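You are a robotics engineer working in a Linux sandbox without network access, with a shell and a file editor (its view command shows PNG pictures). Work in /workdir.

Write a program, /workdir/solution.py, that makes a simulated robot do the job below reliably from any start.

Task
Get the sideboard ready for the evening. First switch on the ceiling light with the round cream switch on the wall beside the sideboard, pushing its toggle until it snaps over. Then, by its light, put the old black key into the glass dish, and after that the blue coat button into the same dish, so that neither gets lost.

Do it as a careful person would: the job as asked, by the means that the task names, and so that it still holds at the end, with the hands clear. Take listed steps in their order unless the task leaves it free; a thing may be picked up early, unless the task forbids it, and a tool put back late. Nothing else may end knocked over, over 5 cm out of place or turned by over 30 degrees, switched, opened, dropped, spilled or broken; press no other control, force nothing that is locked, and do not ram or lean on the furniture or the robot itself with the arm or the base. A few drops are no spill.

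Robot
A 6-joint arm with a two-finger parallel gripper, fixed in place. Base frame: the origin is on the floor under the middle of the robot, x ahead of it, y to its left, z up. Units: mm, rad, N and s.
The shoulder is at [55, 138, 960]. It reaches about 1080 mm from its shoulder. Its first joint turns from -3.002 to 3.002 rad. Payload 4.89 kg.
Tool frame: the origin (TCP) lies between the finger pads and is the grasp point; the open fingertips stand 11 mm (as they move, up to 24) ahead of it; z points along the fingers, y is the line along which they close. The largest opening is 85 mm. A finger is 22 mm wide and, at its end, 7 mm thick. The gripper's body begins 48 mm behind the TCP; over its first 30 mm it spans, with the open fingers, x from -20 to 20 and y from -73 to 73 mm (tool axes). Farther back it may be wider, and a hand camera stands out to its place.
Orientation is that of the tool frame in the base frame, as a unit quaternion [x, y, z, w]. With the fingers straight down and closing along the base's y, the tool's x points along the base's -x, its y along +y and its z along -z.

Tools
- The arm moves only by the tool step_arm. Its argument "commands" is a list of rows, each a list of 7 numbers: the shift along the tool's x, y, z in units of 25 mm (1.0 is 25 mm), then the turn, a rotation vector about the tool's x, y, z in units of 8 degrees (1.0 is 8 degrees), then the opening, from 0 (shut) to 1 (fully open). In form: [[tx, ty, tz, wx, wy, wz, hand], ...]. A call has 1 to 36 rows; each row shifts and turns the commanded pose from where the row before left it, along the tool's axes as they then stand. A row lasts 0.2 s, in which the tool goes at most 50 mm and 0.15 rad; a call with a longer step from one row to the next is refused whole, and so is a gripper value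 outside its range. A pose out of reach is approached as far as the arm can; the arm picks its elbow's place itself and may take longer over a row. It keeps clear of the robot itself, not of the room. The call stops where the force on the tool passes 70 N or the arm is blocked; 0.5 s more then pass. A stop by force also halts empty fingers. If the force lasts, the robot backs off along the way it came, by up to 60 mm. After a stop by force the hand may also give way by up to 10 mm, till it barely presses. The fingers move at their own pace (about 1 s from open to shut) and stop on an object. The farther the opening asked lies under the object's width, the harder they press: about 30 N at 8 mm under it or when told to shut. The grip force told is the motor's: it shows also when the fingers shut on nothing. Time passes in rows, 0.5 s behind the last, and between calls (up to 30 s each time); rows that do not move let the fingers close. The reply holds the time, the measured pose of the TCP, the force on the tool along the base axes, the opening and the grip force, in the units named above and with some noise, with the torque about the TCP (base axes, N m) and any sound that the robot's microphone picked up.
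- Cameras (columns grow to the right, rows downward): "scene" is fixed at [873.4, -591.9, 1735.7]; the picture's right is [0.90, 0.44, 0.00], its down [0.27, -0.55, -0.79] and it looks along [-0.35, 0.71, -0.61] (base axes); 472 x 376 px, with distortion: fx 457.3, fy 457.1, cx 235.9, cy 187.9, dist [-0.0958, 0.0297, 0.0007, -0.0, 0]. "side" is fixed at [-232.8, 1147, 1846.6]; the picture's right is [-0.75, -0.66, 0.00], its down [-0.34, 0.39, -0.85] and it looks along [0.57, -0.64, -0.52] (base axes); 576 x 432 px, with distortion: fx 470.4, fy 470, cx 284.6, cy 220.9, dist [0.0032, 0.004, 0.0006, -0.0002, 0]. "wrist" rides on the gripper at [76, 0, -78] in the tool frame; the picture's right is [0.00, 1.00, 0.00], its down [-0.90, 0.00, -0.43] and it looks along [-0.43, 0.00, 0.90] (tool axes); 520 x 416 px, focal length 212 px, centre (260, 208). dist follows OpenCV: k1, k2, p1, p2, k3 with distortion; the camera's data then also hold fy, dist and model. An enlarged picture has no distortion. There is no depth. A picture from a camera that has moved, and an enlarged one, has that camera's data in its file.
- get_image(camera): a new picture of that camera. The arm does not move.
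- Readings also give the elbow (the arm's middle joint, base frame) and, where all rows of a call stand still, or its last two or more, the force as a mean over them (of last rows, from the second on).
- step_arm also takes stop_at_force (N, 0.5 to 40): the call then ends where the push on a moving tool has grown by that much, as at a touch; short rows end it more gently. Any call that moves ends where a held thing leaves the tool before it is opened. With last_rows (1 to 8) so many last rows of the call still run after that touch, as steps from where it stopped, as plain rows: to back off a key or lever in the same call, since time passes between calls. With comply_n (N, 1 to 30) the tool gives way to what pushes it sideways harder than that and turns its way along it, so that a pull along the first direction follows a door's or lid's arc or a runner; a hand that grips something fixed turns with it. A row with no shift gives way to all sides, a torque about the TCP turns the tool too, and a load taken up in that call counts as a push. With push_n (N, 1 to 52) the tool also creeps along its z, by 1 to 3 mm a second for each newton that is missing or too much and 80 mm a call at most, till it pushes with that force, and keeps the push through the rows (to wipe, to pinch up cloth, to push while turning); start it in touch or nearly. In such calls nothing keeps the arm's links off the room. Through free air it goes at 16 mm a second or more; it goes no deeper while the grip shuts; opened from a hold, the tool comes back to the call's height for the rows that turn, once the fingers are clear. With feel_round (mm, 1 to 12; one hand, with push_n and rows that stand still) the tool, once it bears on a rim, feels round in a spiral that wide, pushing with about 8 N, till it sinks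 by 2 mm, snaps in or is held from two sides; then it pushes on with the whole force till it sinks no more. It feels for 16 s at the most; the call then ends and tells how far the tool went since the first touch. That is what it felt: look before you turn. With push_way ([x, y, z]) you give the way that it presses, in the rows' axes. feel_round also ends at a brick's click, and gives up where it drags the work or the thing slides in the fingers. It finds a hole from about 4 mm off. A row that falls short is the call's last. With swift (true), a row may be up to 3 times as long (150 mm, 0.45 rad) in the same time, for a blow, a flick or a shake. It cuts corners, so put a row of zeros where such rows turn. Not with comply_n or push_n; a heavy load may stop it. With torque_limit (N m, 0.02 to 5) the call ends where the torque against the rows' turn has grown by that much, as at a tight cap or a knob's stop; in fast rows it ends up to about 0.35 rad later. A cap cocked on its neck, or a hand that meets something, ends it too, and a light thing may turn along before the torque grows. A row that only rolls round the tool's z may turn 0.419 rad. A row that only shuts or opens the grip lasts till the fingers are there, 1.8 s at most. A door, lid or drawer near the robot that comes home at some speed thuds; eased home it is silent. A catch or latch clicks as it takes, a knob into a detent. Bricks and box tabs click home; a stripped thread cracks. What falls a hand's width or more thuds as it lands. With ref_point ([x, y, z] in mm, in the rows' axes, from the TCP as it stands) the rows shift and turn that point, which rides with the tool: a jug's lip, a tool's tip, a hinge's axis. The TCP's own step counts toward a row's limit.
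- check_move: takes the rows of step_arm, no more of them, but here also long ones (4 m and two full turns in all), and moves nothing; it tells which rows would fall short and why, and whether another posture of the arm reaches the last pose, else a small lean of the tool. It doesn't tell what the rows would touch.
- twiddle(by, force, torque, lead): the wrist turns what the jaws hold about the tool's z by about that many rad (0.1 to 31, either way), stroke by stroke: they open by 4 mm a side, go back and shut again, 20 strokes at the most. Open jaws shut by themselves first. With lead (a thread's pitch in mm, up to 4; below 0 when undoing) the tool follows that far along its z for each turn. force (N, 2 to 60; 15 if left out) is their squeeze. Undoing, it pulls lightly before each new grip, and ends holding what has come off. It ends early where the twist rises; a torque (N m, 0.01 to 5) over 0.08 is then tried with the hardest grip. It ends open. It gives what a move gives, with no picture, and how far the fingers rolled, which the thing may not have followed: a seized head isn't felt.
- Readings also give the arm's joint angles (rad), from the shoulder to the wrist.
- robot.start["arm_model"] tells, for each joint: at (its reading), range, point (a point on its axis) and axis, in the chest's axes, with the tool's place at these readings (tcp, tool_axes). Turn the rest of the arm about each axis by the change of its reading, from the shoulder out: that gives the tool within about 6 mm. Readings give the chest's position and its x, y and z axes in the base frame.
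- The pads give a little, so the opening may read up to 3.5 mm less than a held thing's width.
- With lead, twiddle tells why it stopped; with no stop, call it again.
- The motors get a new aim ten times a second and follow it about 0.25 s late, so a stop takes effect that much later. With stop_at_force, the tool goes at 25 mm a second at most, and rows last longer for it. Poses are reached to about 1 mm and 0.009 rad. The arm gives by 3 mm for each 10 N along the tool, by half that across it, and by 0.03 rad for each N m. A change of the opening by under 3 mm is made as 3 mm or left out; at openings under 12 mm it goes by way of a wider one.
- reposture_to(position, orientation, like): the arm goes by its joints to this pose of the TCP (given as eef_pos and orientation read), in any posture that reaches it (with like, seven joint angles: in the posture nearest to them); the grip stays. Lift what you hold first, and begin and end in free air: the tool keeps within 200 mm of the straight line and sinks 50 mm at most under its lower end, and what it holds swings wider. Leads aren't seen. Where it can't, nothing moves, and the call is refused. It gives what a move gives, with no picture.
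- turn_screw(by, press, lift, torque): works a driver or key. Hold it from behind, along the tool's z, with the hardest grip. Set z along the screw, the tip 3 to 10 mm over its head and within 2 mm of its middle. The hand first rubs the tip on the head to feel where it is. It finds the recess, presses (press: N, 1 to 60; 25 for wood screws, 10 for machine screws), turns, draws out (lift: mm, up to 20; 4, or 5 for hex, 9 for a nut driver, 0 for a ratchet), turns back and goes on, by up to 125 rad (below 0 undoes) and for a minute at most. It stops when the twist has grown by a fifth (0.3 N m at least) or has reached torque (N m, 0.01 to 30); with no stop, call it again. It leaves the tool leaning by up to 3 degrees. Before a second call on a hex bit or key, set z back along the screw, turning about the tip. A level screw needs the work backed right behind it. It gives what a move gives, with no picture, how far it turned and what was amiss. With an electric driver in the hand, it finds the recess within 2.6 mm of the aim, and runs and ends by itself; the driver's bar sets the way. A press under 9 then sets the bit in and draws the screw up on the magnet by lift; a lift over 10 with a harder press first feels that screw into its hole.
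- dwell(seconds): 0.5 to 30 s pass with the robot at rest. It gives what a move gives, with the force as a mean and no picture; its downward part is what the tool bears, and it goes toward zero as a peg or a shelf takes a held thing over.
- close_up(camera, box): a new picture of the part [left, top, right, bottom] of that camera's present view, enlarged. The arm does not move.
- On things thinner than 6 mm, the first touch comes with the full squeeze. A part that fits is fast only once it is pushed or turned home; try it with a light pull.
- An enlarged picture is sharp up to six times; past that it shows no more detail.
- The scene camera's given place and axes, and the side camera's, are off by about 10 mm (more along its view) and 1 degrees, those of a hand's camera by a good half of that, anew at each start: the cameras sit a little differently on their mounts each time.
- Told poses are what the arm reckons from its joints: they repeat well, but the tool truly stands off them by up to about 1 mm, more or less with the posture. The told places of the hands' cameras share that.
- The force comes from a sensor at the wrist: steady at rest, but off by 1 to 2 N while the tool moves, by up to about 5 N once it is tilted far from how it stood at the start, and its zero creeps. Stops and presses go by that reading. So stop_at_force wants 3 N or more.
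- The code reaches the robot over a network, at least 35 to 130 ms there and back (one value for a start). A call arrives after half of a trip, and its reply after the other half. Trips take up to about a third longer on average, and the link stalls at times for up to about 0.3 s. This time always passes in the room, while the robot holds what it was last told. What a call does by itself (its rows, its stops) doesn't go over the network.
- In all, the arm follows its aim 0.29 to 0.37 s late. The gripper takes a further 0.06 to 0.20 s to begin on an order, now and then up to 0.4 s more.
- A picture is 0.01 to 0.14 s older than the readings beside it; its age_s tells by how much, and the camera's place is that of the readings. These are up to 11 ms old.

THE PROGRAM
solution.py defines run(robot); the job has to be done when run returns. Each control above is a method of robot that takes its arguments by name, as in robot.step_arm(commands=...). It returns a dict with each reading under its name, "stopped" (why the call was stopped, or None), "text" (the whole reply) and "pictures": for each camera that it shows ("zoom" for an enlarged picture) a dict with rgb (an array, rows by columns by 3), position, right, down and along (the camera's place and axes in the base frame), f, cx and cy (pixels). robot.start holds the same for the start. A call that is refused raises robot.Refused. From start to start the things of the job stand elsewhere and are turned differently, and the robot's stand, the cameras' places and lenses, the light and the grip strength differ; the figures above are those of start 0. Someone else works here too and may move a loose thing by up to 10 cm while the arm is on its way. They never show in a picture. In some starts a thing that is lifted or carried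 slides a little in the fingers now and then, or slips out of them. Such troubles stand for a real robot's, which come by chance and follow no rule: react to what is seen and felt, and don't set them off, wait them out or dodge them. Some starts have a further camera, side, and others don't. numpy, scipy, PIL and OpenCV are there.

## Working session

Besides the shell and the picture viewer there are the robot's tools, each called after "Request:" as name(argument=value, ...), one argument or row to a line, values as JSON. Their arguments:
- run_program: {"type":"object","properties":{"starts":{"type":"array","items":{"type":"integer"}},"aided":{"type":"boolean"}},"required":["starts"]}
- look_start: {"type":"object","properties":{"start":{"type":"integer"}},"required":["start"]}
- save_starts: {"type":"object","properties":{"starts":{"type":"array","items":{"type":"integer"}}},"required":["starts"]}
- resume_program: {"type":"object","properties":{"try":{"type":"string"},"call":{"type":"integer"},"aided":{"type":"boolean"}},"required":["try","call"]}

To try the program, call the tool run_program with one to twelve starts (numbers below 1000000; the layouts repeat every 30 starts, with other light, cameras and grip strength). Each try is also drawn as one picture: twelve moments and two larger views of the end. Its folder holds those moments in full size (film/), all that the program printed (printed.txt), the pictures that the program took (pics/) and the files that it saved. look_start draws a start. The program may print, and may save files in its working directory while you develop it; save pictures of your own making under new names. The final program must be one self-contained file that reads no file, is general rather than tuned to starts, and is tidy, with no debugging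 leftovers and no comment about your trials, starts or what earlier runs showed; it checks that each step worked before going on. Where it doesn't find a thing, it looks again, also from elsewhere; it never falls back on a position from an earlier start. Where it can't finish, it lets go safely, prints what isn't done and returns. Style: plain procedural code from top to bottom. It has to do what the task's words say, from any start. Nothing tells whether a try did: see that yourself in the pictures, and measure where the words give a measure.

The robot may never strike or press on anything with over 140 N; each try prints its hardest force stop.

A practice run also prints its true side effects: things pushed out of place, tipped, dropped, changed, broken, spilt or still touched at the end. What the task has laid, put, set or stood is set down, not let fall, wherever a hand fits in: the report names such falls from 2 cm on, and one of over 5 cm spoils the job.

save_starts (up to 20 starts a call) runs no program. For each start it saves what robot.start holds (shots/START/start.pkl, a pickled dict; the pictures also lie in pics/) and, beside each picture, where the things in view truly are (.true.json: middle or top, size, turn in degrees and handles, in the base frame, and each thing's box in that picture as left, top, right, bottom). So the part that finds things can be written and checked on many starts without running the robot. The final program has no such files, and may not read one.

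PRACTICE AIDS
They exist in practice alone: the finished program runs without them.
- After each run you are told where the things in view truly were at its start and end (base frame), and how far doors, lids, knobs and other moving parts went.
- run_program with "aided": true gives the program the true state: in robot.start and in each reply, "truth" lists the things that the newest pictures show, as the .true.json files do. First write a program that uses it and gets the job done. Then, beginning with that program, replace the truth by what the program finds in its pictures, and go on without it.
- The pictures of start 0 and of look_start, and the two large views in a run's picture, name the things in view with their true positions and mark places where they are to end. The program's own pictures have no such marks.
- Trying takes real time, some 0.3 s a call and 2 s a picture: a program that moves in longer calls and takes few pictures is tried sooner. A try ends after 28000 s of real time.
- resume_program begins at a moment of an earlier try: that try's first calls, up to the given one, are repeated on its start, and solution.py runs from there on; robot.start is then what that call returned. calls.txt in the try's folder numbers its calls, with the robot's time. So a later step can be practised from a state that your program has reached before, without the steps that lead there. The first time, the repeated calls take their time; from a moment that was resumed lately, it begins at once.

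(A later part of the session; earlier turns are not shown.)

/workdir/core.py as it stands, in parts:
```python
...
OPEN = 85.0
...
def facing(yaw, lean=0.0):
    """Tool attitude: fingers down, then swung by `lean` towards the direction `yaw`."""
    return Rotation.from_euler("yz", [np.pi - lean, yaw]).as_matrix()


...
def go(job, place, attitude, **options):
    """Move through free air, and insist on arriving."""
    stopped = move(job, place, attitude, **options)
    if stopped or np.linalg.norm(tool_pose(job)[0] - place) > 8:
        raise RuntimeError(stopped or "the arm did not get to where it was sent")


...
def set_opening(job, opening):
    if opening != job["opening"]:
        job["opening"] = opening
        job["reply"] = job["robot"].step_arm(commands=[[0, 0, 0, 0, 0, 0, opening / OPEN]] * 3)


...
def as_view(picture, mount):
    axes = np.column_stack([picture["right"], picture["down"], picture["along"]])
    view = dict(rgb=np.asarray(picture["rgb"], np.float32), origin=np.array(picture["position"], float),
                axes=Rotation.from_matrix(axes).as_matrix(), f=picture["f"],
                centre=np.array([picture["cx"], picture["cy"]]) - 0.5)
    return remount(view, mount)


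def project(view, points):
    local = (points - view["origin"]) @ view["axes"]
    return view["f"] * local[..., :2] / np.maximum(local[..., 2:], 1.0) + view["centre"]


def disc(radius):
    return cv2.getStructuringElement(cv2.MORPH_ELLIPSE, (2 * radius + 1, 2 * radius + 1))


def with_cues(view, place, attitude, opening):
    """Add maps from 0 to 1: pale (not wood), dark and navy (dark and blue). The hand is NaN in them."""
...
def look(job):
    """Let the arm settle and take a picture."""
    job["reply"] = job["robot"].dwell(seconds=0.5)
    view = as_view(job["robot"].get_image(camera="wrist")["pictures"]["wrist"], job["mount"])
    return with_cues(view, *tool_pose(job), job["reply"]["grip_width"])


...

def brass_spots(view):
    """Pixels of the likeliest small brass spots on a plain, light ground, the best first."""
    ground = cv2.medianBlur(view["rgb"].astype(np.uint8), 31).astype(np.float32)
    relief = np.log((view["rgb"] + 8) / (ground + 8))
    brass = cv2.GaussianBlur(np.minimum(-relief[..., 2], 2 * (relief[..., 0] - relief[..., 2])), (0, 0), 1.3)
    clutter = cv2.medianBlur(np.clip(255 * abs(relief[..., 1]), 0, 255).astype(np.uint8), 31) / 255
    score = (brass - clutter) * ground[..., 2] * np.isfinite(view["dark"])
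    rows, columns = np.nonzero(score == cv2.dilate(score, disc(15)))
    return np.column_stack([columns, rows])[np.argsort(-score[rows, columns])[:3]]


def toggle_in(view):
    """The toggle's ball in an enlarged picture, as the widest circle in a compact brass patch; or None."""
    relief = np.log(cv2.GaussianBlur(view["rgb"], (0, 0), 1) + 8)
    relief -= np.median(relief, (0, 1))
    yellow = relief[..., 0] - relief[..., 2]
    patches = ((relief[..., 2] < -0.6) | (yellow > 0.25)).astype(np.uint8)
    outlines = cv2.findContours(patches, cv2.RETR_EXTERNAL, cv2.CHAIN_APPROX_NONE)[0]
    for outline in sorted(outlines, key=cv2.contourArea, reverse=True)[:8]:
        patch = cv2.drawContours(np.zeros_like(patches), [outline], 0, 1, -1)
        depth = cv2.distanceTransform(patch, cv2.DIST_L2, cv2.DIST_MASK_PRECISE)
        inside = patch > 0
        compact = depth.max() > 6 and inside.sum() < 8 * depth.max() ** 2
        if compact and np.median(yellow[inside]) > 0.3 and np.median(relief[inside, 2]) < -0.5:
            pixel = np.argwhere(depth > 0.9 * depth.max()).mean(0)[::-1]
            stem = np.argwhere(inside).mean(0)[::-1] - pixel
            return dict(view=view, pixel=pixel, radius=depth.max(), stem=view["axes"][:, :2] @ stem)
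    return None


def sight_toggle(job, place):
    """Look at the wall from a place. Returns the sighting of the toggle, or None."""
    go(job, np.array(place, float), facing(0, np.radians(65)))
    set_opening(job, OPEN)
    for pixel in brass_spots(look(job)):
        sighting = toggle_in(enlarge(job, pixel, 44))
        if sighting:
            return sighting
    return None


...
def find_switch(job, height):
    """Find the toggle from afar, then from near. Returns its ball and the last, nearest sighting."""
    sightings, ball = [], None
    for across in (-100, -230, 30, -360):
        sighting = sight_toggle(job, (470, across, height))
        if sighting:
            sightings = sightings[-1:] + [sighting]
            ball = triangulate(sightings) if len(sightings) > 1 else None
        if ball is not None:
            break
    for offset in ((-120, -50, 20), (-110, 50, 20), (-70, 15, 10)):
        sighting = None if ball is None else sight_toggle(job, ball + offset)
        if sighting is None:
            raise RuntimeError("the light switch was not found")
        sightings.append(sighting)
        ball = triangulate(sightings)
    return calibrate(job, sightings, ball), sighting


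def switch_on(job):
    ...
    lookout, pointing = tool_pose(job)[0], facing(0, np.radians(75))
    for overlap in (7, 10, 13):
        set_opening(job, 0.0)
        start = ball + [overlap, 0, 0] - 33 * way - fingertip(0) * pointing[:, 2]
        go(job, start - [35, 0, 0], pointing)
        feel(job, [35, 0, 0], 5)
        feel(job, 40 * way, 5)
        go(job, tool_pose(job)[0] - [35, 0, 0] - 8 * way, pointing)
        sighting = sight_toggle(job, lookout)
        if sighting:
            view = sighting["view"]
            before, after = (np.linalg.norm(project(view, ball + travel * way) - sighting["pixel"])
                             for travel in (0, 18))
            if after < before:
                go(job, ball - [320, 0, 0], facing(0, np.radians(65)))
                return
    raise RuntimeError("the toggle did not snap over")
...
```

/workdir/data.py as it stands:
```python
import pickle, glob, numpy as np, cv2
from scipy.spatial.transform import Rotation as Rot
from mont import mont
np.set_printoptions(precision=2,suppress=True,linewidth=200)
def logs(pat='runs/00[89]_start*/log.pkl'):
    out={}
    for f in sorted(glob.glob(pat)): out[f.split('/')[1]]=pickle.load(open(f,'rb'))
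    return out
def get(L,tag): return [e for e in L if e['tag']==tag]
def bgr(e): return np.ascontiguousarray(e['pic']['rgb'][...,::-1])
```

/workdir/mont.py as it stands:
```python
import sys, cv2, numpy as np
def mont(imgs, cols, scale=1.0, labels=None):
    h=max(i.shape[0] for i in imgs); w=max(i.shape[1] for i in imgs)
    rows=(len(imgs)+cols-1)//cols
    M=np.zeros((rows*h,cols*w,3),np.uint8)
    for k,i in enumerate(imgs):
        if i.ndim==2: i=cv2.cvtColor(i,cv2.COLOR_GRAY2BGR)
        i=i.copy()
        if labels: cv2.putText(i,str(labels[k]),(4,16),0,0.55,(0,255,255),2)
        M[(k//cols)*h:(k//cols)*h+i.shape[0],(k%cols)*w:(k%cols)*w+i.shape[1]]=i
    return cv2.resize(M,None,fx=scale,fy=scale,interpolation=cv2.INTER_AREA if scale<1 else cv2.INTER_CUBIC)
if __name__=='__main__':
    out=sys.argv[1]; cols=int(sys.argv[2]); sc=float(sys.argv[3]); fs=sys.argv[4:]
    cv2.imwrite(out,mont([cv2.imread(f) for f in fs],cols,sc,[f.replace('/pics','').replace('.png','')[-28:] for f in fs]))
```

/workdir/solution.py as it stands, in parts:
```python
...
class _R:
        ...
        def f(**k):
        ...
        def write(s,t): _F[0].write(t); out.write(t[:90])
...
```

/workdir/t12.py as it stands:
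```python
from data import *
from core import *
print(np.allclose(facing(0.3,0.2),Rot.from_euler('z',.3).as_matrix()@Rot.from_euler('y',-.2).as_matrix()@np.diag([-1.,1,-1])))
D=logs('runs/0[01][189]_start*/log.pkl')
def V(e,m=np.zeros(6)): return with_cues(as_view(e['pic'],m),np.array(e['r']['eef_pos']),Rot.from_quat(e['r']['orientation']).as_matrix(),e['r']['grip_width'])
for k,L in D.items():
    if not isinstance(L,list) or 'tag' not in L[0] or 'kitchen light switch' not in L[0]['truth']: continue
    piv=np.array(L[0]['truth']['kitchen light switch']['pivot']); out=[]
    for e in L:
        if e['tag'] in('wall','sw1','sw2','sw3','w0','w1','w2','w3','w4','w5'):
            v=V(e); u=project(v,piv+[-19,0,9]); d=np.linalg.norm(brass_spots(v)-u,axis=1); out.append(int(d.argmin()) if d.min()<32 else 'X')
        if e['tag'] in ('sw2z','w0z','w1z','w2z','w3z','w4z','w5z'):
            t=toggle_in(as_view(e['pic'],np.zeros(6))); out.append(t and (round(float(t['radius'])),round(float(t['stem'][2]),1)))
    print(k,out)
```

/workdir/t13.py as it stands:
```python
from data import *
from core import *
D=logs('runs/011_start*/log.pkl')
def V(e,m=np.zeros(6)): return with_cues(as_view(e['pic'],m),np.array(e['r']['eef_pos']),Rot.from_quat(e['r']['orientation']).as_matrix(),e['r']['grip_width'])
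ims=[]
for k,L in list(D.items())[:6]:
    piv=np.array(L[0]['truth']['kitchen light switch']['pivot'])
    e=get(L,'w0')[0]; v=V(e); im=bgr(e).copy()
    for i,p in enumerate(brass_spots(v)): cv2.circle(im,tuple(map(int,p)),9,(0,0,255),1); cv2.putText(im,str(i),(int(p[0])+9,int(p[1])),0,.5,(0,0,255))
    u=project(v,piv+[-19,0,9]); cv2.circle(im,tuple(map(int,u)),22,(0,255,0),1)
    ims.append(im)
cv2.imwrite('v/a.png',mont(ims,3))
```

View /workdir/v/a.png

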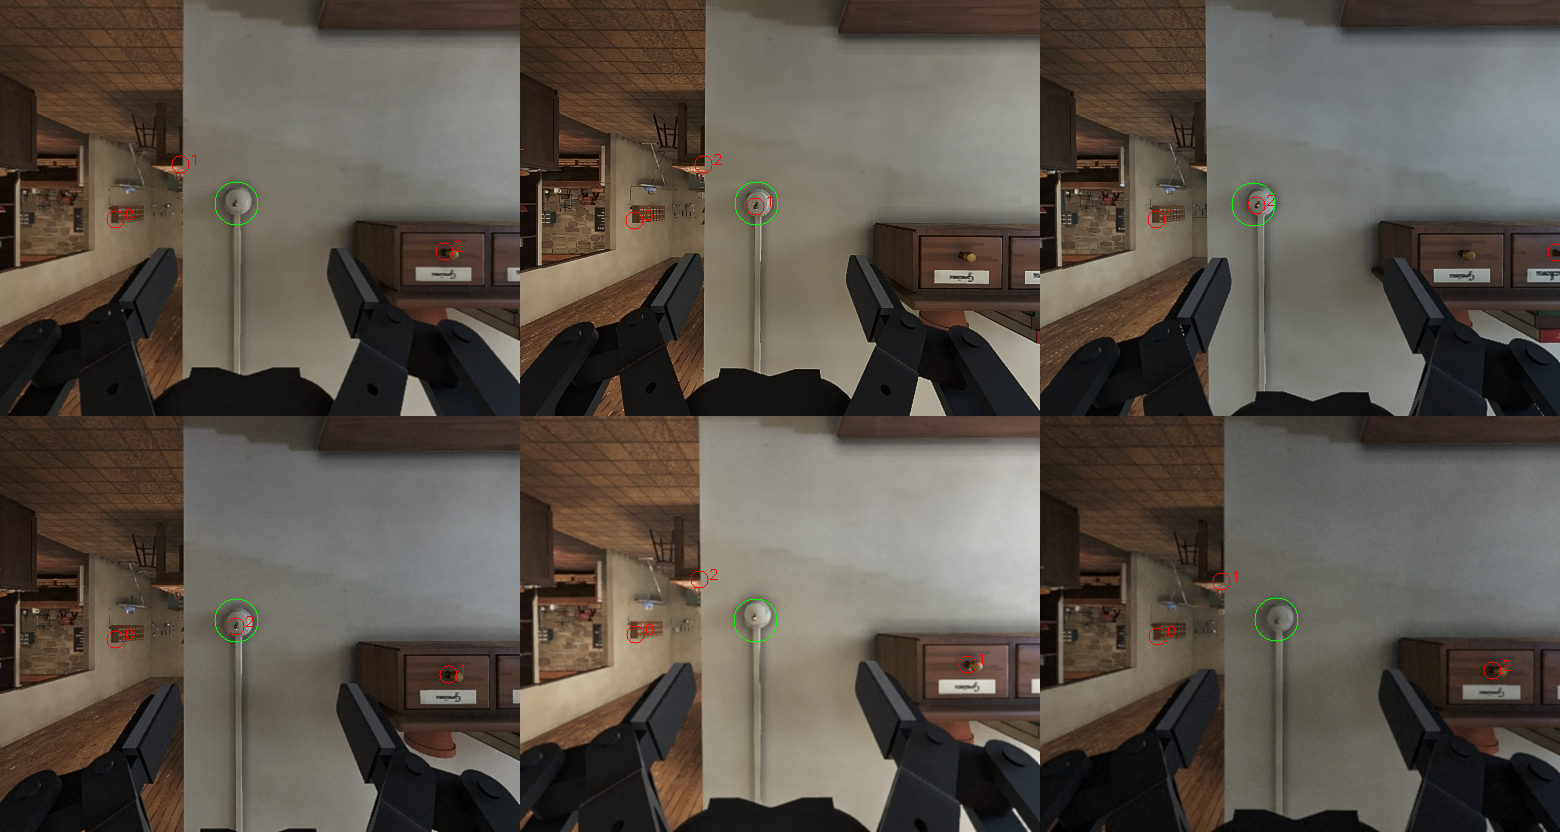

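```bash
cd /workdir && python3 - <<'E'
s=open('core.py').read()
a=s.index('def brass_spots'); b=s.index('def toggle_in')
s=s[:a]+'''def brass_spots(view):
    """Pixels of the likeliest small brass spots on a light ground, the best first."""
    blue = cv2.GaussianBlur(view["rgb"][..., 2], (0, 0), 1.2)
    score = (cv2.erode(blue, disc(24) - np.pad(disc(19), 5)) - blue) * np.isfinite(view["dark"])
    rows, columns = np.nonzero(score == cv2.dilate(score, disc(15)))
    return np.column_stack([columns, rows])[np.argsort(-score[rows, columns])[:3]]


'''+s[b:]
open('core.py','w').write(s)
E
python3 t12.py
```

```text
True
008_start0 ['X', 0, 0, 1]
008_start26 [1, 0, 0, 0]
009_start1 [2, 1, 0, (10, -5.8), 0]
009_start11 [2, 0, 0, (15, -6.6), 0]
009_start14 ['X', 1, 0, (15, -5.5), 0]
009_start16 [1, 0, 0, (15, -5.5), 0]
009_start18 ['X', 'X', 0, (11, -6.0), 0]
009_start22 [1, 0, 0, (14, -5.0), 1]
009_start28 [2, 0, 0, (11, -5.3), 0]
009_start3 [1, 0, 0, (15, -5.3), 1]
009_start4 [1, 0, 0, (14, -6.0), 0]
009_start5 [0, 1, 0, (14, -5.0), 2]
009_start7 [2, 0, 0, (10, -5.5), 0]
009_start8 [1, 0, 0, (14, -5.9), 0]
011_start10 [1, (13, -4.4), 0, (12, -2.2), 1, (29, -11.7), 0, (29, -11.9), 0, (35, -16.6), 0, (35, 9.2)]
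011_start12 [0, (14, -4.9), 0, (12, -2.6), 1, (28, -12.5), 0, (29, -12.6), 0, (34, -17.1), 0, (34, 8.3)]
011_start13 [1, (13, -4.7), 1, (12, -2.5), 1, (29, -12.7), 0, (30, -13.7), 0, (36, -18.4), 0, (36, 7.5)]
011_start15 [1, (14, -4.9), 1, (12, -2.7), 1, (29, -13.4), 0, (30, -14.1), 0, (36, -19.9), 0, (36, 6.7)]
011_start17 ['X', (13, -4.0), 'X', (12, -2.2), 1, (30, -11.8), 0, (30, -12.3), 0, (37, -16.6), 0, (37, 12.9)]
011_start19 [1, (14, -4.9), 1, (12, -3.0), 1, (29, -12.4), 0, (30, -13.3), 0, (36, -18.1), 0, (37, 8.7)]
011_start2 [0, (14, -4.3), 1, (11, -2.9), 1, (29, -12.6), 0, (29, -13.3), 0, (35, -17.6), 1, (35, 7.4)]
011_start20 ['X', (14, -4.8), 2, (11, -2.2), 1, (30, -12.8), 0, (30, -13.0), 0, (37, -18.0), 0, (38, 8.7)]
011_start6 [2, (14, -4.3), 1, (12, -2.3), 1, (30, -12.0), 0, (30, -12.5), 0, (36, -16.9), 0, (37, 9.6)]
011_start9 [1, (16, -4.6), 1, (14, -2.4), 1, (29, -11.9), 0, (30, -12.3), 0, (36, -16.9), 0, (36, 8.9)]
```

```bash
cd /workdir && cat > t14.py <<'E'
from data import *
from core import *
D=logs('runs/0[01][189]_start*/log.pkl')
def V(e,m=np.zeros(6)): return with_cues(as_view(e['pic'],m),np.array(e['r']['eef_pos']),Rot.from_quat(e['r']['orientation']).as_matrix(),e['r']['grip_width'])
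S=[]
for k,L in D.items():
    if not isinstance(L,list) or 'tag' not in L[0] or 'kitchen light switch' not in L[0]['truth']: continue
    piv=np.array(L[0]['truth']['kitchen light switch']['pivot'])
    for e in L:
        if e['tag'] in('wall','sw1','sw2','sw3','w0','w1','w2','w3','w4','w5'):
            v=V(e); S.append((k,e['tag'],v,project(v,piv+[-19,0,9 if e['tag']!='w5' else -9])))
def A(view,s=1.0,p=3):
    ground = cv2.medianBlur(view["rgb"].astype(np.uint8), 31).astype(np.float32)
    relief = np.log((view["rgb"] + 8) / (ground + 8))
    brass = cv2.GaussianBlur(np.minimum(-relief[..., 2], 2 * (relief[..., 0] - relief[..., 2])), (0, 0), s)
    blue = cv2.GaussianBlur(view["rgb"][..., 2], (0, 0), 2)
    ring=cv2.erode(blue, disc(24) - np.pad(disc(19), 5))
    return brass*(ring/100)**p
def B(view,s=1.0,p=1):
    rgb=cv2.GaussianBlur(view["rgb"],(0,0),s)+8
    yellow=np.log(rgb[...,0]/rgb[...,2])
    ring=disc(24) - np.pad(disc(19), 5)
    y=yellow-cv2.dilate(cv2.GaussianBlur(yellow,(0,0),2),ring)
    return y*cv2.erode(rgb[...,2],ring)**p
def ev(f,**k):
    res=[];mar=[]
    for n,tag,v,u in S:
        sc=f(v,**k)*np.isfinite(v['dark'])
        r,c=np.nonzero(sc==cv2.dilate(sc,disc(15))); o=np.argsort(-sc[r,c])[:8]; P=np.c_[c,r][o]; val=sc[r,c][o]
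        d=np.linalg.norm(P-u,axis=1); good=d<16
        res.append(int(good.argmax()) if good.any() else 9)
        mar.append(val[good].max()/max(val[~good].max(),1e-6) if good.any() else 0)
    print(f.__name__,k,np.bincount(res),np.percentile(mar,[0,5,25,50]),[(S[i][0],S[i][1],r) for i,r in enumerate(res) if r>0][:6])
for s in (1,1.4):
    for p in (1,2,3): ev(A,s=s,p=p)
    for p in (0,1,2): ev(B,s=s,p=p)
E
python3 t14.py
```

```text
A {'s': 1, 'p': 1} [82 17  4  0  0  0  0  0  0 13] [0.   0.   0.9  1.47] [('008_start0', 'wall', 1), ('008_start0', 'sw3', 9), ('008_start26', 'sw3', 9), ('009_start1', 'wall', 2), ('009_start11', 'wall', 1), ('009_start11', 'sw3', 9)]
A {'s': 1, 'p': 2} [89 14  1  0  0  0  0  0  0 12] [0.   0.   1.06 2.1 ] [('008_start0', 'sw3', 9), ('008_start26', 'sw3', 9), ('009_start11', 'sw3', 9), ('009_start14', 'wall', 1), ('009_start14', 'sw3', 9), ('009_start18', 'wall', 1)]
A {'s': 1, 'p': 3} [100  10   0   0   0   0   0   0   0   6] [0.   0.24 1.77 2.68] [('008_start0', 'sw3', 9), ('009_start14', 'sw3', 9), ('009_start18', 'sw3', 9), ('009_start22', 'sw3', 9), ('009_start5', 'sw2', 9), ('009_start5', 'sw3', 9)]
B {'s': 1, 'p': 0} [74  2  1  4  9  5  3  5  0 13] [0.   0.   0.56 1.51] [('008_start0', 'wall', 9), ('008_start0', 'sw3', 9), ('008_start26', 'wall', 5), ('009_start1', 'wall', 9), ('009_start11', 'wall', 7), ('009_start11', 'sw3', 9)]
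B {'s': 1, 'p': 1} [76 15 13  3  2  0  0  0  0  7] [0.   0.   0.82 1.26] [('008_start0', 'wall', 2), ('008_start0', 'sw3', 9), ('008_start26', 'wall', 2), ('009_start1', 'wall', 4), ('009_start11', 'sw3', 9), ('009_start14', 'wall', 2)]
B {'s': 1, 'p': 2} [71 30  7  0  0  1  1  0  0  6] [0.   0.04 0.78 1.29] [('008_start0', 'wall', 1), ('008_start0', 'sw3', 9), ('008_start26', 'wall', 1), ('009_start1', 'wall', 2), ('009_start14', 'wall', 1), ('009_start14', 'sw1', 1)]
A {'s': 1.4, 'p': 1} [71 21  9  1  1  0  0  0  0 13] [0.   0.   0.77 1.33] [('008_start0', 'wall', 2), ('008_start0', 'sw3', 9), ('008_start26', 'wall', 1), ('008_start26', 'sw3', 9), ('009_start1', 'wall', 2), ('009_start11', 'wall', 1)]
A {'s': 1.4, 'p': 2} [83 18  3  0  0  0  0  0  0 12] [0.   0.   0.87 1.93] [('008_start0', 'wall', 1), ('008_start0', 'sw3', 9), ('008_start26', 'sw3', 9), ('009_start1', 'wall', 1), ('009_start11', 'sw3', 9), ('009_start14', 'wall', 1)]
A {'s': 1.4, 'p': 3} [96 13  1  0  0  0  0  0  0  6] [0.   0.22 1.52 2.54] [('008_start0', 'sw3', 9), ('009_start14', 'wall', 1), ('009_start14', 'sw3', 9), ('009_start18', 'sw3', 9), ('009_start22', 'sw3', 9), ('009_start5', 'sw3', 9)]
B {'s': 1.4, 'p': 0} [69  2  0  2  3 10  7  9  0 14] [0.   0.   0.36 1.28] [('008_start0', 'wall', 9), ('008_start0', 'sw3', 9), ('008_start26', 'wall', 7), ('009_start1', 'wall', 9), ('009_start11', 'wall', 7), ('009_start11', 'sw1', 1)]
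B {'s': 1.4, 'p': 1} [58 22 11 10  5  2  0  0  0  8] [0.   0.   0.57 1.  ] [('008_start0', 'wall', 4), ('008_start0', 'sw3', 9), ('008_start26', 'wall', 3), ('009_start1', 'wall', 4), ('009_start11', 'wall', 4), ('009_start11', 'sw1', 1)]
B {'s': 1.4, 'p': 2} [55 30 18  4  0  1  0  0  0  8] [0.   0.   0.57 0.94] [('008_start0', 'wall', 2), ('008_start0', 'sw3', 9), ('008_start26', 'wall', 2), ('008_start26', 'sw1', 1), ('009_start1', 'wall', 3), ('009_start11', 'wall', 2)]
```

```bash
cd /workdir && sed -i "s/9 if e\['tag'\]!='w5' else -9/9 if e['tag'] not in('w5','sw3') else -9/; s/good=d<16/good=d<(16 if tag[0]=='w' and tag!='wall' else 28)/" t14.py && python3 - <<'E'
s=open('/workdir/t14.py').read()
s=s[:s.index('for s in (1,1.4)')]+'''
def C(view,s=1.0,p=3,q=0):
    ground = cv2.medianBlur(view["rgb"].astype(np.uint8), 31).astype(np.float32)
    relief = np.log((view["rgb"] + 8) / (ground + 8))
    brass = cv2.GaussianBlur(np.minimum(-relief[..., 2], 2 * (relief[..., 0] - relief[..., 2])), (0, 0), s)
    blue = cv2.GaussianBlur(view["rgb"][..., 2], (0, 0), 2)
    R=disc(24) - np.pad(disc(19), 5)
    ring=cv2.erode(blue, R)
    return brass*(ring/100)**p*(ring/(1+cv2.dilate(blue,R)))**q
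for s in (0.8,1.1):
  for p,q in ((3,0),(4,0),(5,0),(2,1),(2,2),(3,1),(1,2)): ev(C,s=s,p=p,q=q)
'''
open('/workdir/t14.py','w').write(s)
E
python3 t14.py | cut -c1-230
```

```text
C {'s': 0.8, 'p': 3, 'q': 0} [106  10] [0.34 0.46 2.05 2.93] [('011_start10', 'w2', 1), ('011_start12', 'w2', 1), ('011_start13', 'w2', 1), ('011_start15', 'w2', 1), ('011_start17', 'w2', 1), ('011_start19', 'w2', 1)]
C {'s': 0.8, 'p': 4, 'q': 0} [101  12   1   0   1   0   0   0   0   1] [0.   0.3  1.6  2.45] [('009_start18', 'sw1', 1), ('011_start10', 'w2', 1), ('011_start12', 'w2', 1), ('011_start13', 'w2', 1), ('011_start15', 'w2', 2), ('011
C {'s': 0.8, 'p': 5, 'q': 0} [73 13  6  7  6  2  1  3  0  5] [0.   0.18 0.79 1.52] [('008_start0', 'sw1', 3), ('008_start0', 'sw3', 1), ('008_start26', 'wall', 1), ('008_start26', 'sw1', 1), ('009_start1', 'wall', 3), ('009_start1
C {'s': 0.8, 'p': 2, 'q': 1} [106  10] [0.25 0.35 1.7  2.22] [('011_start10', 'w2', 1), ('011_start12', 'w2', 1), ('011_start13', 'w2', 1), ('011_start15', 'w2', 1), ('011_start17', 'w2', 1), ('011_start19', 'w2', 1)]
C {'s': 0.8, 'p': 2, 'q': 2} [95 12  5  1  1  1  0  0  0  1] [0.   0.17 1.16 1.76] [('008_start0', 'sw3', 2), ('009_start14', 'sw1', 4), ('009_start16', 'sw1', 1), ('009_start18', 'sw1', 2), ('009_start28', 'sw1', 1), ('009_start3
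C {'s': 0.8, 'p': 3, 'q': 1} [99 14  1  1  0  0  0  0  0  1] [0.   0.22 1.47 2.16] [('009_start14', 'sw1', 1), ('009_start18', 'sw1', 1), ('009_start3', 'sw1', 1), ('009_start4', 'sw1', 1), ('011_start10', 'w2', 1), ('011_start12'
C {'s': 0.8, 'p': 1, 'q': 2} [96 17  2  0  0  0  0  0  0  1] [0.   0.26 1.22 1.61] [('009_start14', 'sw1', 2), ('009_start18', 'sw1', 1), ('009_start4', 'sw1', 2), ('011_start10', 'w2', 1), ('011_start10', 'w3', 1), ('011_start12'
C {'s': 1.1, 'p': 3, 'q': 0} [105  11] [0.32 0.44 1.85 2.88] [('009_start14', 'wall', 1), ('011_start10', 'w2', 1), ('011_start12', 'w2', 1), ('011_start13', 'w2', 1), ('011_start15', 'w2', 1), ('011_start17', 'w2', 1)]
C {'s': 1.1, 'p': 4, 'q': 0} [99 13  2  0  0  1  0  0  0  1] [0.   0.29 1.47 2.5 ] [('009_start18', 'sw1', 1), ('009_start4', 'sw1', 1), ('009_start7', 'wall', 1), ('011_start10', 'w2', 1), ('011_start12', 'w2', 1), ('011_start13'
C {'s': 1.1, 'p': 5, 'q': 0} [66 17  8  7  8  1  1  1  0  7] [0.   0.   0.74 1.57] [('008_start0', 'wall', 1), ('008_start0', 'sw1', 3), ('008_start0', 'sw3', 1), ('008_start26', 'wall', 1), ('008_start26', 'sw1', 1), ('009_start1
C {'s': 1.1, 'p': 2, 'q': 1} [104  11   0   0   0   0   0   0   0   1] [0.   0.32 1.61 2.12] [('011_start10', 'w2', 1), ('011_start12', 'w2', 1), ('011_start13', 'w2', 1), ('011_start15', 'w2', 1), ('011_start15', 'w5', 9), ('011_
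C {'s': 1.1, 'p': 2, 'q': 2} [96 13  3  0  2  0  1  0  0  1] [0.   0.16 1.13 1.66] [('008_start0', 'sw3', 1), ('009_start14', 'sw1', 4), ('009_start16', 'sw1', 1), ('009_start18', 'sw1', 4), ('009_start28', 'sw1', 1), ('009_start3
C {'s': 1.1, 'p': 3, 'q': 1} [99 13  1  1  0  1  0  0  0  1] [0.   0.21 1.36 2.17] [('009_start14', 'sw1', 1), ('009_start18', 'sw1', 1), ('009_start3', 'sw1', 1), ('009_start4', 'sw1', 3), ('011_start10', 'w2', 1), ('011_start12'
C {'s': 1.1, 'p': 1, 'q': 2} [97 16  2  0  0  0  0  0  0  1] [0.   0.25 1.18 1.55] [('009_start14', 'sw1', 2), ('009_start18', 'sw1', 1), ('009_start28', 'wall', 1), ('009_start4', 'sw1', 2), ('011_start10', 'w2', 1), ('011_start1
```

```bash
cd /workdir && python3 - <<'E'
s=open('core.py').read()
a=s.index('def brass_spots'); b=s.index('def toggle_in')
s=s[:a]+'''def brass_spots(view):
    """Pixels of the likeliest small brass spots with a light ring round them, the best first."""
    relief = np.log((view["rgb"] + 8) / (cv2.medianBlur(view["rgb"].astype(np.uint8), 31) + 8.0))
    brass = cv2.GaussianBlur(np.minimum(-relief[..., 2], 2 * (relief[..., 0] - relief[..., 2])), (0, 0), 0.9)
    ring = cv2.erode(cv2.GaussianBlur(view["rgb"][..., 2], (0, 0), 2), disc(24) - np.pad(disc(19), 5))
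    score = brass * ring ** 3 * np.isfinite(view["dark"])
    rows, columns = np.nonzero(score == cv2.dilate(score, disc(15)))
    return np.column_stack([columns, rows])[np.argsort(-score[rows, columns])[:3]]


'''+s[b:]
open('core.py','w').write(s)
E
sed -i "s/get(L,'w0')/get(L,'w2')/" t13.py; python3 t13.py
```

```text
(no output)
```

View /workdir/v/a.png

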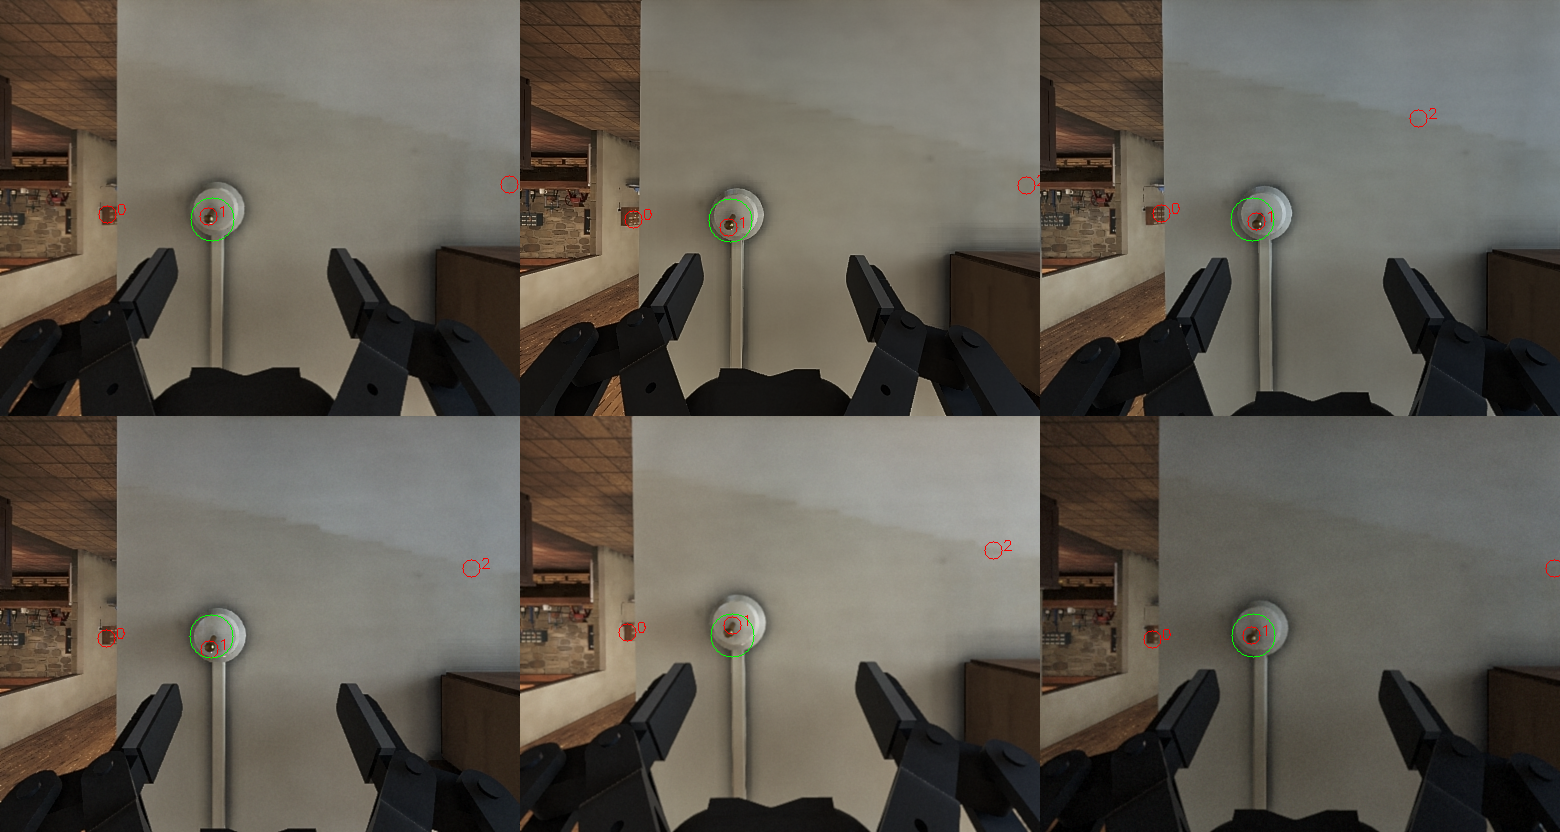

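```bash
cd /workdir && python3 - <<'E'
s=open('core.py').read()
s=s.replace('''def sight_toggle(job, place):
    """Look at the wall from a place. Returns the sighting of the toggle, or None."""
    go(job, np.array(place, float), facing(0, np.radians(65)))
    set_opening(job, OPEN)
    for pixel in brass_spots(look(job)):
''','''def sight_toggle(job, place, ball=None):
    """Look for the toggle from a place: round its ball if that is known, else all over the picture."""
    go(job, np.array(place, float), facing(0, np.radians(65)))
    set_opening(job, OPEN)
    view = look(job)
    for pixel in brass_spots(view) if ball is None else [project(view, ball)]:
''')
s=s.replace("sight_toggle(job, ball + offset)","sight_toggle(job, ball + offset, ball)")
s=s.replace("sight_toggle(job, lookout)","sight_toggle(job, lookout, ball)")
open('core.py','w').write(s)
E
cat core.py harness.txt > solution.py
```

```text
(no output)
```

Request:
run_program(
  starts=[0,1,2],
  aided=true,
)

```text
start 0: the program ran to its end; ended at 49 s after 64 calls; force stops 0; side effects: none; picture: runs/012_start0/film.png
truly, at the start (base frame, mm): kitchen light switch middle [884.0, -200.0, 1257.0], turned to 0.0 degrees (shut 0.0, open 48.0); old key middle [521.0, 690.0, 854.0], turned -97.0 degrees; glass dish middle [642.0, 303.0, 870.0], turned -77.0 degrees; coat button middle [580.0, 145.0, 852.0], turned 131.0 degrees
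truly, at the end (base frame, mm): kitchen light switch middle [884.0, -200.0, 1257.0], turned to 0.0 degrees (shut 0.0, open 48.0); old key middle [521.0, 690.0, 854.0], turned -97.0 degrees; glass dish middle [642.0, 303.0, 870.0], turned -77.0 degrees; coat button middle [580.0, 145.0, 852.0], turned 131.0 degrees; Graines drawer middle [820.0, 155.0, 1341.0], slid to 0.0 (shut 0.0, open 107.0); clay pot middle [840.0, 180.0, 1457.0], turned -90.0 degrees
truly, parts that move: kitchen light switch turns from 0 (shut) to 48 (open) degrees: 0 at the start, 0 to 0 on the way, 0 at the end; Graines drawer slides from 0 (shut) to 107 (open) mm: 0 at the start, 0 to 0 on the way, 0 at the end
Looking again: the camera's pictures do not agree with each other.
Looking again: the camera's pictures do not agree with each other.
Looking again: the camera's pictures do not agree with each other.
Not done: switch on the light; put the key into the dish; put the button into the dish (th

start 1: the program ran to its end; ended at 194 s after 134 calls; force stops 0; side effects: none; picture: runs/012_start1/film.png
truly, at the start (base frame, mm): kitchen light switch middle [834.0, -150.0, 1257.0], turned to 0.0 degrees (shut 0.0, open 48.0); old key middle [472.0, 739.0, 854.0], turned -134.0 degrees; glass dish middle [542.0, 313.0, 870.0], turned -61.0 degrees; coat button middle [545.0, 183.0, 852.0], turned -66.0 degrees; Graines drawer middle [770.0, 205.0, 1341.0], slid to 0.0 (shut 0.0, open 107.0)
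truly, at the end (base frame, mm): kitchen light switch middle [834.0, -150.0, 1243.0], turned to 48.0 degrees (shut 0.0, open 48.0); old key middle [542.0, 316.0, 877.0], turned -156.0 degrees; glass dish middle [543.0, 315.0, 870.0], turned -63.0 degrees; coat button middle [534.0, 339.0, 857.0], turned 28.0 degrees; book middle [646.0, 530.0, 858.0], turned -20.0 degrees; right sideboard drawer middle [579.0, 282.0, 721.0], slid to 0.0 (shut 0.0, open 274.0); Bouchons drawer middle [770.0, 355.0, 1341.0], slid to 0.0 (shut 0.0, open 107.0); left sideboard drawer middle [578.0, 658.0, 721.0], slid to 0.0 (shut 0.0, open 274.0); Timbres drawer middle [770.0, 505.0, 1341.0], slid to 0.0 (shut 0.0, open 107.0)
truly, parts that move: kitchen light switch turns from 0 (shut) to 48 (open) degrees: 0 at the start, 0 to 48 on the way, 48 at the end; Graines drawer slides from 0 (shut) to 107 (open) mm: 0 at the start, 0 to 0 on the way, 0 at the end; Bouchons drawer slides from 0 (shut) to 107 (open) mm: 0 at the start, 0 to 0 on the way, 0 at the end; right sideboard drawer slides from 0 (shut) to 274 (open) mm: 0 at the start, 0 to 0 on the way, 0 at the end; Timbres drawer slides from 0 (shut) to 107 (open) mm: 0 at the start, 0 to 0 on the way, 0 at the end; Boutons drawer slides from 0 (shut) to 107 (open) mm: 0 at the start, 0 to 0 on the way, 0 at the end; left sideboard drawer slides from 0 (shut) to 274 (open) mm: 0 at the start, 0 to 0 on the way, 0 at the end
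Trying again: the key is no longer where it was.
Done: the light is on, and the key and the button lie in the dish.

start 2: the program ran to its end; ended at 148 s after 106 calls; force stops 0; side effects: none; picture: runs/012_start2/film.png
truly, at the start (base frame, mm): kitchen light switch middle [834.0, -150.0, 1257.0], turned to 0.0 degrees (shut 0.0, open 48.0); old key middle [505.0, 714.0, 854.0], turned 170.0 degrees; glass dish middle [593.0, 322.0, 870.0], turned -5.0 degrees; coat button middle [599.0, 180.0, 852.0], turned 114.0 degrees
truly, at the end (base frame, mm): kitchen light switch middle [834.0, -150.0, 1243.0], turned to 48.0 degrees (shut 0.0, open 48.0); old key middle [594.0, 324.0, 877.0], turned 176.0 degrees; glass dish middle [594.0, 323.0, 870.0], turned -6.0 degrees; coat button middle [590.0, 350.0, 857.0], turned 175.0 degrees; book middle [578.0, 530.0, 858.0], turned -20.0 degrees; right sideboard drawer middle [579.0, 282.0, 721.0], slid to 0.0 (shut 0.0, open 274.0); Bouchons drawer middle [770.0, 355.0, 1341.0], slid to 0.0 (shut 0.0, open 107.0); Timbres drawer middle [770.0, 505.0, 1341.0], slid to 0.0 (shut 0.0, open 107.0); left sideboard drawer middle [578.0, 658.0, 721.0], slid to 0.0 (shut 0.0, open 274.0); enamel jug middle [650.0, 800.0, 920.0], turned -180.0 degrees; Graines drawer middle [770.0, 205.0, 1341.0], slid to 0.0 (shut 0.0, open 107.0); Boutons drawer middle [770.0, 655.0, 1341.0], slid to 0.0 (shut 0.0, open 107.0)
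truly, parts that move: kitchen light switch turns from 0 (shut) to 48 (open) degrees: 0 at the start, 0 to 48 on the way, 48 at the end; Graines drawer slides from 0 (shut) to 107 (open) mm: 0 at the start, 0 to 0 on the way, 0 at the end; Bouchons drawer slides from 0 (shut) to 107 (open) mm: 0 at the start, 0 to 0 on the way, 0 at the end; right sideboard drawer slides from 0 (shut) to 274 (open) mm: 0 at the start, 0 to 0 on the way, 0 at the end; Timbres drawer slides from 0 (shut) to 107 (open) mm: 0 at the start, 0 to 0 on the way, 0 at the end; Boutons drawer slides from 0 (shut) to 107 (open) mm: 0 at the start, 0 to 0 on the way, 0 at the end; left sideboard drawer slides from 0 (shut) to 274 (open) mm: 0 at the start, 0 to 0 on the way, 0 at the end
Done: the light is on, and the key and the button lie in the dish.
```

```bash
cd /workdir && head -30 runs/012_start0/log.txt | cut -c1-200; cat runs/012_start2/log.txt | cut -c1-170
```

```text
  1 find_switch/sight_toggle 2.5 [ 469.9 -100.2 1309.8] w 85.1 0.0 F [0.3, 0.6, -0.9]  
SIGHT (array([265.4, 215.4]), 11.7, array([ 0. ,  1.7, -3.6]))
  5 find_switch/sight_toggle 5.4 [ 469.7 -229.4 1309.8] w 85.1 0.0 F [1.1, 0.1, -0.8]  
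SIGHT (array([264.8, 214.3]), 9.1, array([ 0. ,  0.8, -2.9]))
  9 find_switch/sight_toggle 9.1 [ 778.6 -251.1 1277.4] w 85.1 0.0 F [0.3, 0.3, -1.1]  
SIGHT (array([285. , 207.7]), 29.4, array([  0.1,  -6.2, -12.9]))
  13 find_switch/sight_toggle 11.8 [ 780.8 -148.3 1276.2] w 85.1 0.1 F [0.8, 0.6, -1.0]  
SIGHT (array([276.4, 210.8]), 29.5, array([  0.1,   5.3, -12.7]))
  17 find_switch/sight_toggle 14.2 [ 825.5 -183.  1266.1] w 85.1 0.2 F [1.0, 0.8, -0.8]  
SIGHT (array([265.7, 214.9]), 37.3, array([  0.2,   2.5, -19.2]))
Looking again: the camera's pictures do not agree with each other.
  22 find_switch/sight_toggle 18.3 [ 470.5  -98.4 1379.6] w 85.1 0.1 F [0.8, 0.2, -1.3]  
SIGHT (array([264., 214.]), 12.0, array([ 0. ,  0.8, -1.6]))
  26 find_switch/sight_toggle 21.2 [ 469.4 -230.8 1380.8] w 85.1 0.1 F [0.8, 0.7, -1.0]  
SIGHT (array([264.4, 212.7]), 9.8, array([ 0. ,  1.1, -0.8]))
  30 find_switch/sight_toggle 25.1 [ 778.5 -249.4 1276.9] w 85.1 0.1 F [0.7, 0.4, -0.9]  
SIGHT (array([284.7, 212.5]), 29.5, array([  0.1,  -6.2, -13. ]))
  34 find_switch/sight_toggle 27.7 [ 783.7 -148.5 1277. ] w 85.1 0.1 F [0.9, 0.5, -1.3]  
SIGHT (array([269.9, 208.5]), 29.8, array([  0.1,   5.6, -12.8]))
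  38 find_switch/sight_toggle 30.2 [ 824.7 -182.7 1266.4] w 85.1 0.0 F [0.6, 1.0, -0.8]  
SIGHT (array([271.3, 211.6]), 37.3, array([  0.2,   2.3, -18.9]))
Looking again: the camera's pictures do not agree with each other.
  43 find_switch/sight_toggle 34.4 [ 470.2 -100.6 1229.7] w 85.1 0.0 F [1.0, 0.6, -0.8]  
SIGHT (array([262.5, 217. ]), 11.7, array([ 0. ,  2. , -6.2]))
  47 find_switch/sight_toggle 37.2 [ 470.4 -230.4 1230.6] w 85.1 0.1 F [0.8, 0.8, -0.6]  
SIGHT (array([260.8, 216.2]), 9.2, array([ 0. ,  0.6, -5.7]))
  51 find_switch/sight_toggle 40.9 [ 779.1 -250.  1277.4] w 85.1 0.1 F [0.3, 0.4, -1.0]  
SIGHT (array([281.7, 208. ]), 29.4, array([  0.1,  -6.3, -12.9]))
  55 find_switch/sight_toggle 43.6 [ 779.3 -149.1 1277.1] w 85.1 0.2 F [0.7, 1.2, -0.9]  
SIGHT (array([281.8, 210.8]), 29.2, array([  0.1,   5.4, -12.4]))
  1 find_switch/sight_toggle 2.6 [ 469.6 -100.5 1310.3] w 85.1 0.0 F [-1.4, 1.8, 0.2]  
SIGHT (array([263.5, 218.7]), 13.0, array([ 0. ,  0.9, -4. ]))
  5 find_switch/sight_toggle 5.5 [ 469.6 -230.  1309.5] w 85.1 0.0 F [-0.6, 3.0, -0.5]  
SIGHT (array([262.4, 212.8]), 11.2, array([ 0. , -0.3, -4. ]))
  9 find_switch/sight_toggle 9.2 [ 715.  -203.  1277.8] w 85.1 0.1 F [-1.0, 1.6, -0.4]  
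SIGHT (array([279.9, 232.8]), 29.7, array([  0.1,  -5.9, -13.8]))
  13 find_switch/sight_toggle 11.9 [ 712.8 -104.2 1278.7] w 85.1 0.1 F [-0.5, 2.2, -0.7]  
SIGHT (array([288.7, 215.1]), 28.6, array([  0.1,   5.1, -12.7]))
  17 find_switch/sight_toggle 14.4 [ 760.9 -136.9 1269.2] w 85.1 0.0 F [-0.7, 2.0, 0.4]  
SIGHT (array([267.9, 220.6]), 36.9, array([  0.1,   2.6, -19.1]))
CAL [ 0.2 -4.   0.4] [-0.8  0.5 -0.4] [ 832.1 -149.6 1259. ] [851.0, -150.0, 1250.0]
  22 switch_on/set_opening 18.3 [ 761.  -136.9 1269.2] w 0.0 20.3 F [-0.9, 2.4, 0.3]  
  23 _run_code/switch_on 19.4 [ 780.1 -149.5 1298. ] w 0.0 20.9 F [-0.8, 2.8, 0.4]  
  24 switch_on/feel 22.6 [ 815.6 -149.1 1298.5] w 0.0 20.9 F [-1.6, 2.1, -0.1]  
  25 switch_on/feel 26.2 [ 814.7 -149.4 1264.2] w 0.0 19.2 F [-1.5, 3.4, 1.3] row 14: the force on the tool changed b click
  26 _run_code/switch_on 27.2 [ 780.9 -149.7 1271.9] w 0.0 20.9 F [-0.4, 2.0, 0.1]  
  27 switch_on/sight_toggle 28.4 [ 760.2 -136.9 1269.2] w 0.0 20.9 F [-0.4, 1.7, -0.4]  
  28 sight_toggle/set_opening 31.0 [ 760.3 -136.4 1269.6] w 85.1 0.0 F [-0.6, 2.0, -0.2]  
SIGHT (array([267.4,  74.8]), 36.5, array([-0.1,  1.3,  5.9]))
  32 _run_code/switch_on 34.5 [ 512.2 -149.5 1258.5] w 85.1 0.0 F [0.4, 2.0, -0.1]  
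  33 put_in_dish/survey 37.1 [ 505.6  160.4 1130.4] w 85.1 0.1 F [0.0, -0.2, 0.3]  
  36 put_in_dish/survey 40.1 [ 507.6  330.5 1130.1] w 85.1 0.1 F [-0.4, 0.2, -0.1]  
  39 put_in_dish/survey 43.0 [ 506.7  500.5 1129.3] w 85.1 0.1 F [0.0, 0.4, 0.8]  
  42 put_in_dish/survey 46.0 [ 507.3  670.5 1129.7] w 85.1 0.0 F [-0.7, 0.1, 0.5]  
FIND dish 4 0.78 [594.3 323.4 887.7] yaw 0 tilt 0 ERR [ 1.3  1.4 -3.3] -5.0 0
MAP top 846.7 [(28.0, 1647), (160.0, 928)]
FIND key 4 0.65 [507.7 714.3 852.8] yaw 170 tilt 1 ERR [ 2.7  0.3 -1.7] 170.0 0
  45 put_in_dish/inspect 55.3 [ 555.   684.7 1031.7] w 85.1 0.1 F [-0.4, 0.6, 0.9]  
  48 put_in_dish/inspect 57.9 [ 461.2  743.4 1032.1] w 85.1 0.1 F [0.1, 0.7, 0.9]  
FIND key 2 0.69 [506.6 714.9 851.7] yaw 170 tilt 1 ERR [ 1.6  0.9 -2.8] 170.0 0
GRIP [506.6 714.9 868.6] z [-0.  0.] swivel -68
  51 pick_up/set_opening 62.0 [ 461.3  743.4 1032.2] w 48.3 0.0 F [0.0, 0.5, 0.6]  
  52 put_in_dish/pick_up 64.6 [ 505.7  715.  1031.7] w 48.3 0.2 F [-0.4, 0.9, 0.6]  
  53 put_in_dish/pick_up 68.4 [507.2 715.2 957. ] w 48.3 0.0 F [0.1, 0.3, 1.0]  
  54 put_in_dish/pick_up 71.1 [507.  714.5 908.2] w 48.3 0.0 F [0.3, 0.6, 0.8]  
FIND key 1 0.72 [506.  713.8 851.7] yaw 170 tilt 1 ERR [ 1.  -0.2 -2.8] 170.0 0
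GRIP [506.  713.8 868.6] z [-0.  0.] swivel -68
  57 put_in_dish/pick_up 74.0 [505.7 713.5 888.9] w 48.3 0.0 F [0.7, 0.7, 0.8]  
  58 pick_up/feel 76.3 [505.7 713.6 872. ] w 48.3 0.3 F [0.4, 1.0, 1.4] row 9: the force on the tool changed by 
  59 pick_up/set_opening 78.3 [505.5 713.8 874.2] w 32.0 29.5 F [-0.4, -1.0, 5.7]  
INHAND [-0.2  0.  20.3] 1.3807191568300123
  60 lay_down/carry 79.9 [505.4 713.7 920.5] w 32.0 29.2 F [0.1, 0.2, -0.1]  
  61 lay_down/carry 84.1 [593.7 322.9 924.2] w 32.0 28.7 F [-0.3, 0.2, 0.1]  
FIND dish 1 0.65 [592.9 322.  887.7] yaw 0 tilt 0 ERR [-0.1  0.  -3.3] -5.0 0
  64 lay_down/feel 88.1 [593.4 323.4 897.4] w 32.0 28.3 F [0.8, -0.1, 1.9] row 11: the force on the tool changed b 
  65 lay_down/set_opening 89.7 [593.4 323.4 897.5] w 41.9 0.1 F [0.5, 0.1, 0.8]  
  67 let_go/rise 92.2 [593.1 323.4 951.9] w 41.9 0.1 F [0.3, 0.7, 0.1]  
  68 let_go/rise 93.8 [ 578.2  323.6 1031.4] w 41.9 0.2 F [0.0, -0.1, -0.3]  
  69 let_go/set_opening 95.8 [ 578.1  323.5 1031.7] w 85.1 0.0 F [0.1, -0.4, -0.1]  
  70 put_in_dish/inspect 97.6 [ 577.   276.8 1031.7] w 85.1 0.0 F [0.2, 0.6, 0.0]  
  73 put_in_dish/inspect 100.2 [ 565.2  370.  1031.2] w 85.1 0.1 F [0.3, -0.4, 0.0]  
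FIND dish 2 0.91 [593.4 323.  887.5] yaw 0 tilt 0 ERR [ 0.4  1.  -3.5] -5.0 0
FIND key 2 0.8 [594.5 324.4 873.5] yaw 177 tilt -1 ERR [ 1.5  0.4 -4. ] 177.0 1
FIND button 4 0.75 [602.1 180.8 847.1] yaw 0 tilt 0 ERR [ 3.1  0.8 -5.4] 114.0 0
  76 put_in_dish/inspect 104.8 [ 578.2  129.  1032.1] w 85.1 0.0 F [0.0, 0.9, 0.6]  
  79 put_in_dish/inspect 107.3 [ 576.9  232.7 1031.6] w 85.1 0.1 F [-0.1, 0.2, 0.1]  
FIND button 2 0.81 [600.3 180.9 849. ] yaw 0 tilt 0 ERR [ 1.3  0.9 -3.5] 114.0 0
GRIP [600.3 180.9 868.7] z [-0.  0.] swivel 0
  82 pick_up/set_opening 110.7 [ 576.9  232.7 1031.6] w 44.0 0.1 F [-0.1, -0.2, -0.1]  
  83 put_in_dish/pick_up 111.9 [ 577.2  181.3 1031.1] w 44.0 0.0 F [0.3, 0.7, 0.9]  
  84 put_in_dish/pick_up 115.8 [600.5 181.  956.8] w 44.0 0.0 F [-0.2, 0.1, 0.2]  
  85 put_in_dish/pick_up 118.5 [600.  180.5 909.1] w 44.0 0.1 F [0.6, 0.3, 0.8]  
FIND button 1 0.91 [599.9 180.4 849.2] yaw 0 tilt 0 ERR [ 0.9  0.4 -3.3] 114.0 0
GRIP [599.9 180.4 868.7] z [-0.  0.] swivel 0
  88 put_in_dish/pick_up 121.4 [599.9 180.7 888.6] w 44.0 0.1 F [0.2, -0.1, 0.9]  
  89 pick_up/feel 123.7 [600.3 180.6 872.4] w 44.0 0.0 F [0.3, 0.3, 0.9] row 8: the force on the tool changed by 
  90 pick_up/set_opening 125.7 [600.4 180.  874.3] w 27.2 28.7 F [-0.6, -0.2, 5.1]  
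INHAND [ 0.5 -0.  23.2] 0.0
  91 lay_down/carry 127.3 [600.  180.2 920. ] w 27.2 29.0 F [-0.1, 0.1, 0.0]  
  92 lay_down/carry 129.9 [594.9 358.4 923. ] w 27.2 28.5 F [-0.3, -0.6, 0.3]  
FIND dish 1 0.75 [593.6 323.2 887.5] yaw 0 tilt 0 ERR [ 0.6  1.2 -3.5] -5.0 0
  95 lay_down/feel 134.2 [595.3 358.  891.5] w 27.2 28.8 F [-0.8, -0.4, 0.8] row 13: the force on the tool changed b 
  96 lay_down/set_opening 136.0 [595.1 357.9 891.9] w 37.6 0.0 F [-1.9, -0.9, 1.7]  
  98 let_go/rise 138.5 [594.9 358.1 951.1] w 38.1 0.1 F [0.2, 0.1, -0.2]  
  99 let_go/rise 140.1 [ 577.6  357.6 1031.8] w 38.1 0.1 F [0.0, 0.3, 0.1]  
  100 let_go/set_opening 142.3 [ 577.6  357.7 1031.7] w 85.1 0.1 F [0.2, 0.4, 0.4]  
  101 put_in_dish/inspect 144.5 [ 576.7  311.8 1032. ] w 85.1 0.0 F [0.5, 0.4, 1.0]  
  104 put_in_dish/inspect 147.2 [ 565.4  403.6 1030.9] w 85.1 0.0 F [0.2, 0.0, 1.1]  
FIND dish 2 0.91 [594.2 324.2 886.9] yaw 0 tilt 0 ERR [ 0.2  1.2 -4.1] -6.0 0
FIND button 2 0.86 [592.2 350.9 851.5] yaw 0 tilt 0 ERR [ 2.2  0.9 -6. ] 175.0 0
Done: the light is on, and the key and the button lie in the dish.
```

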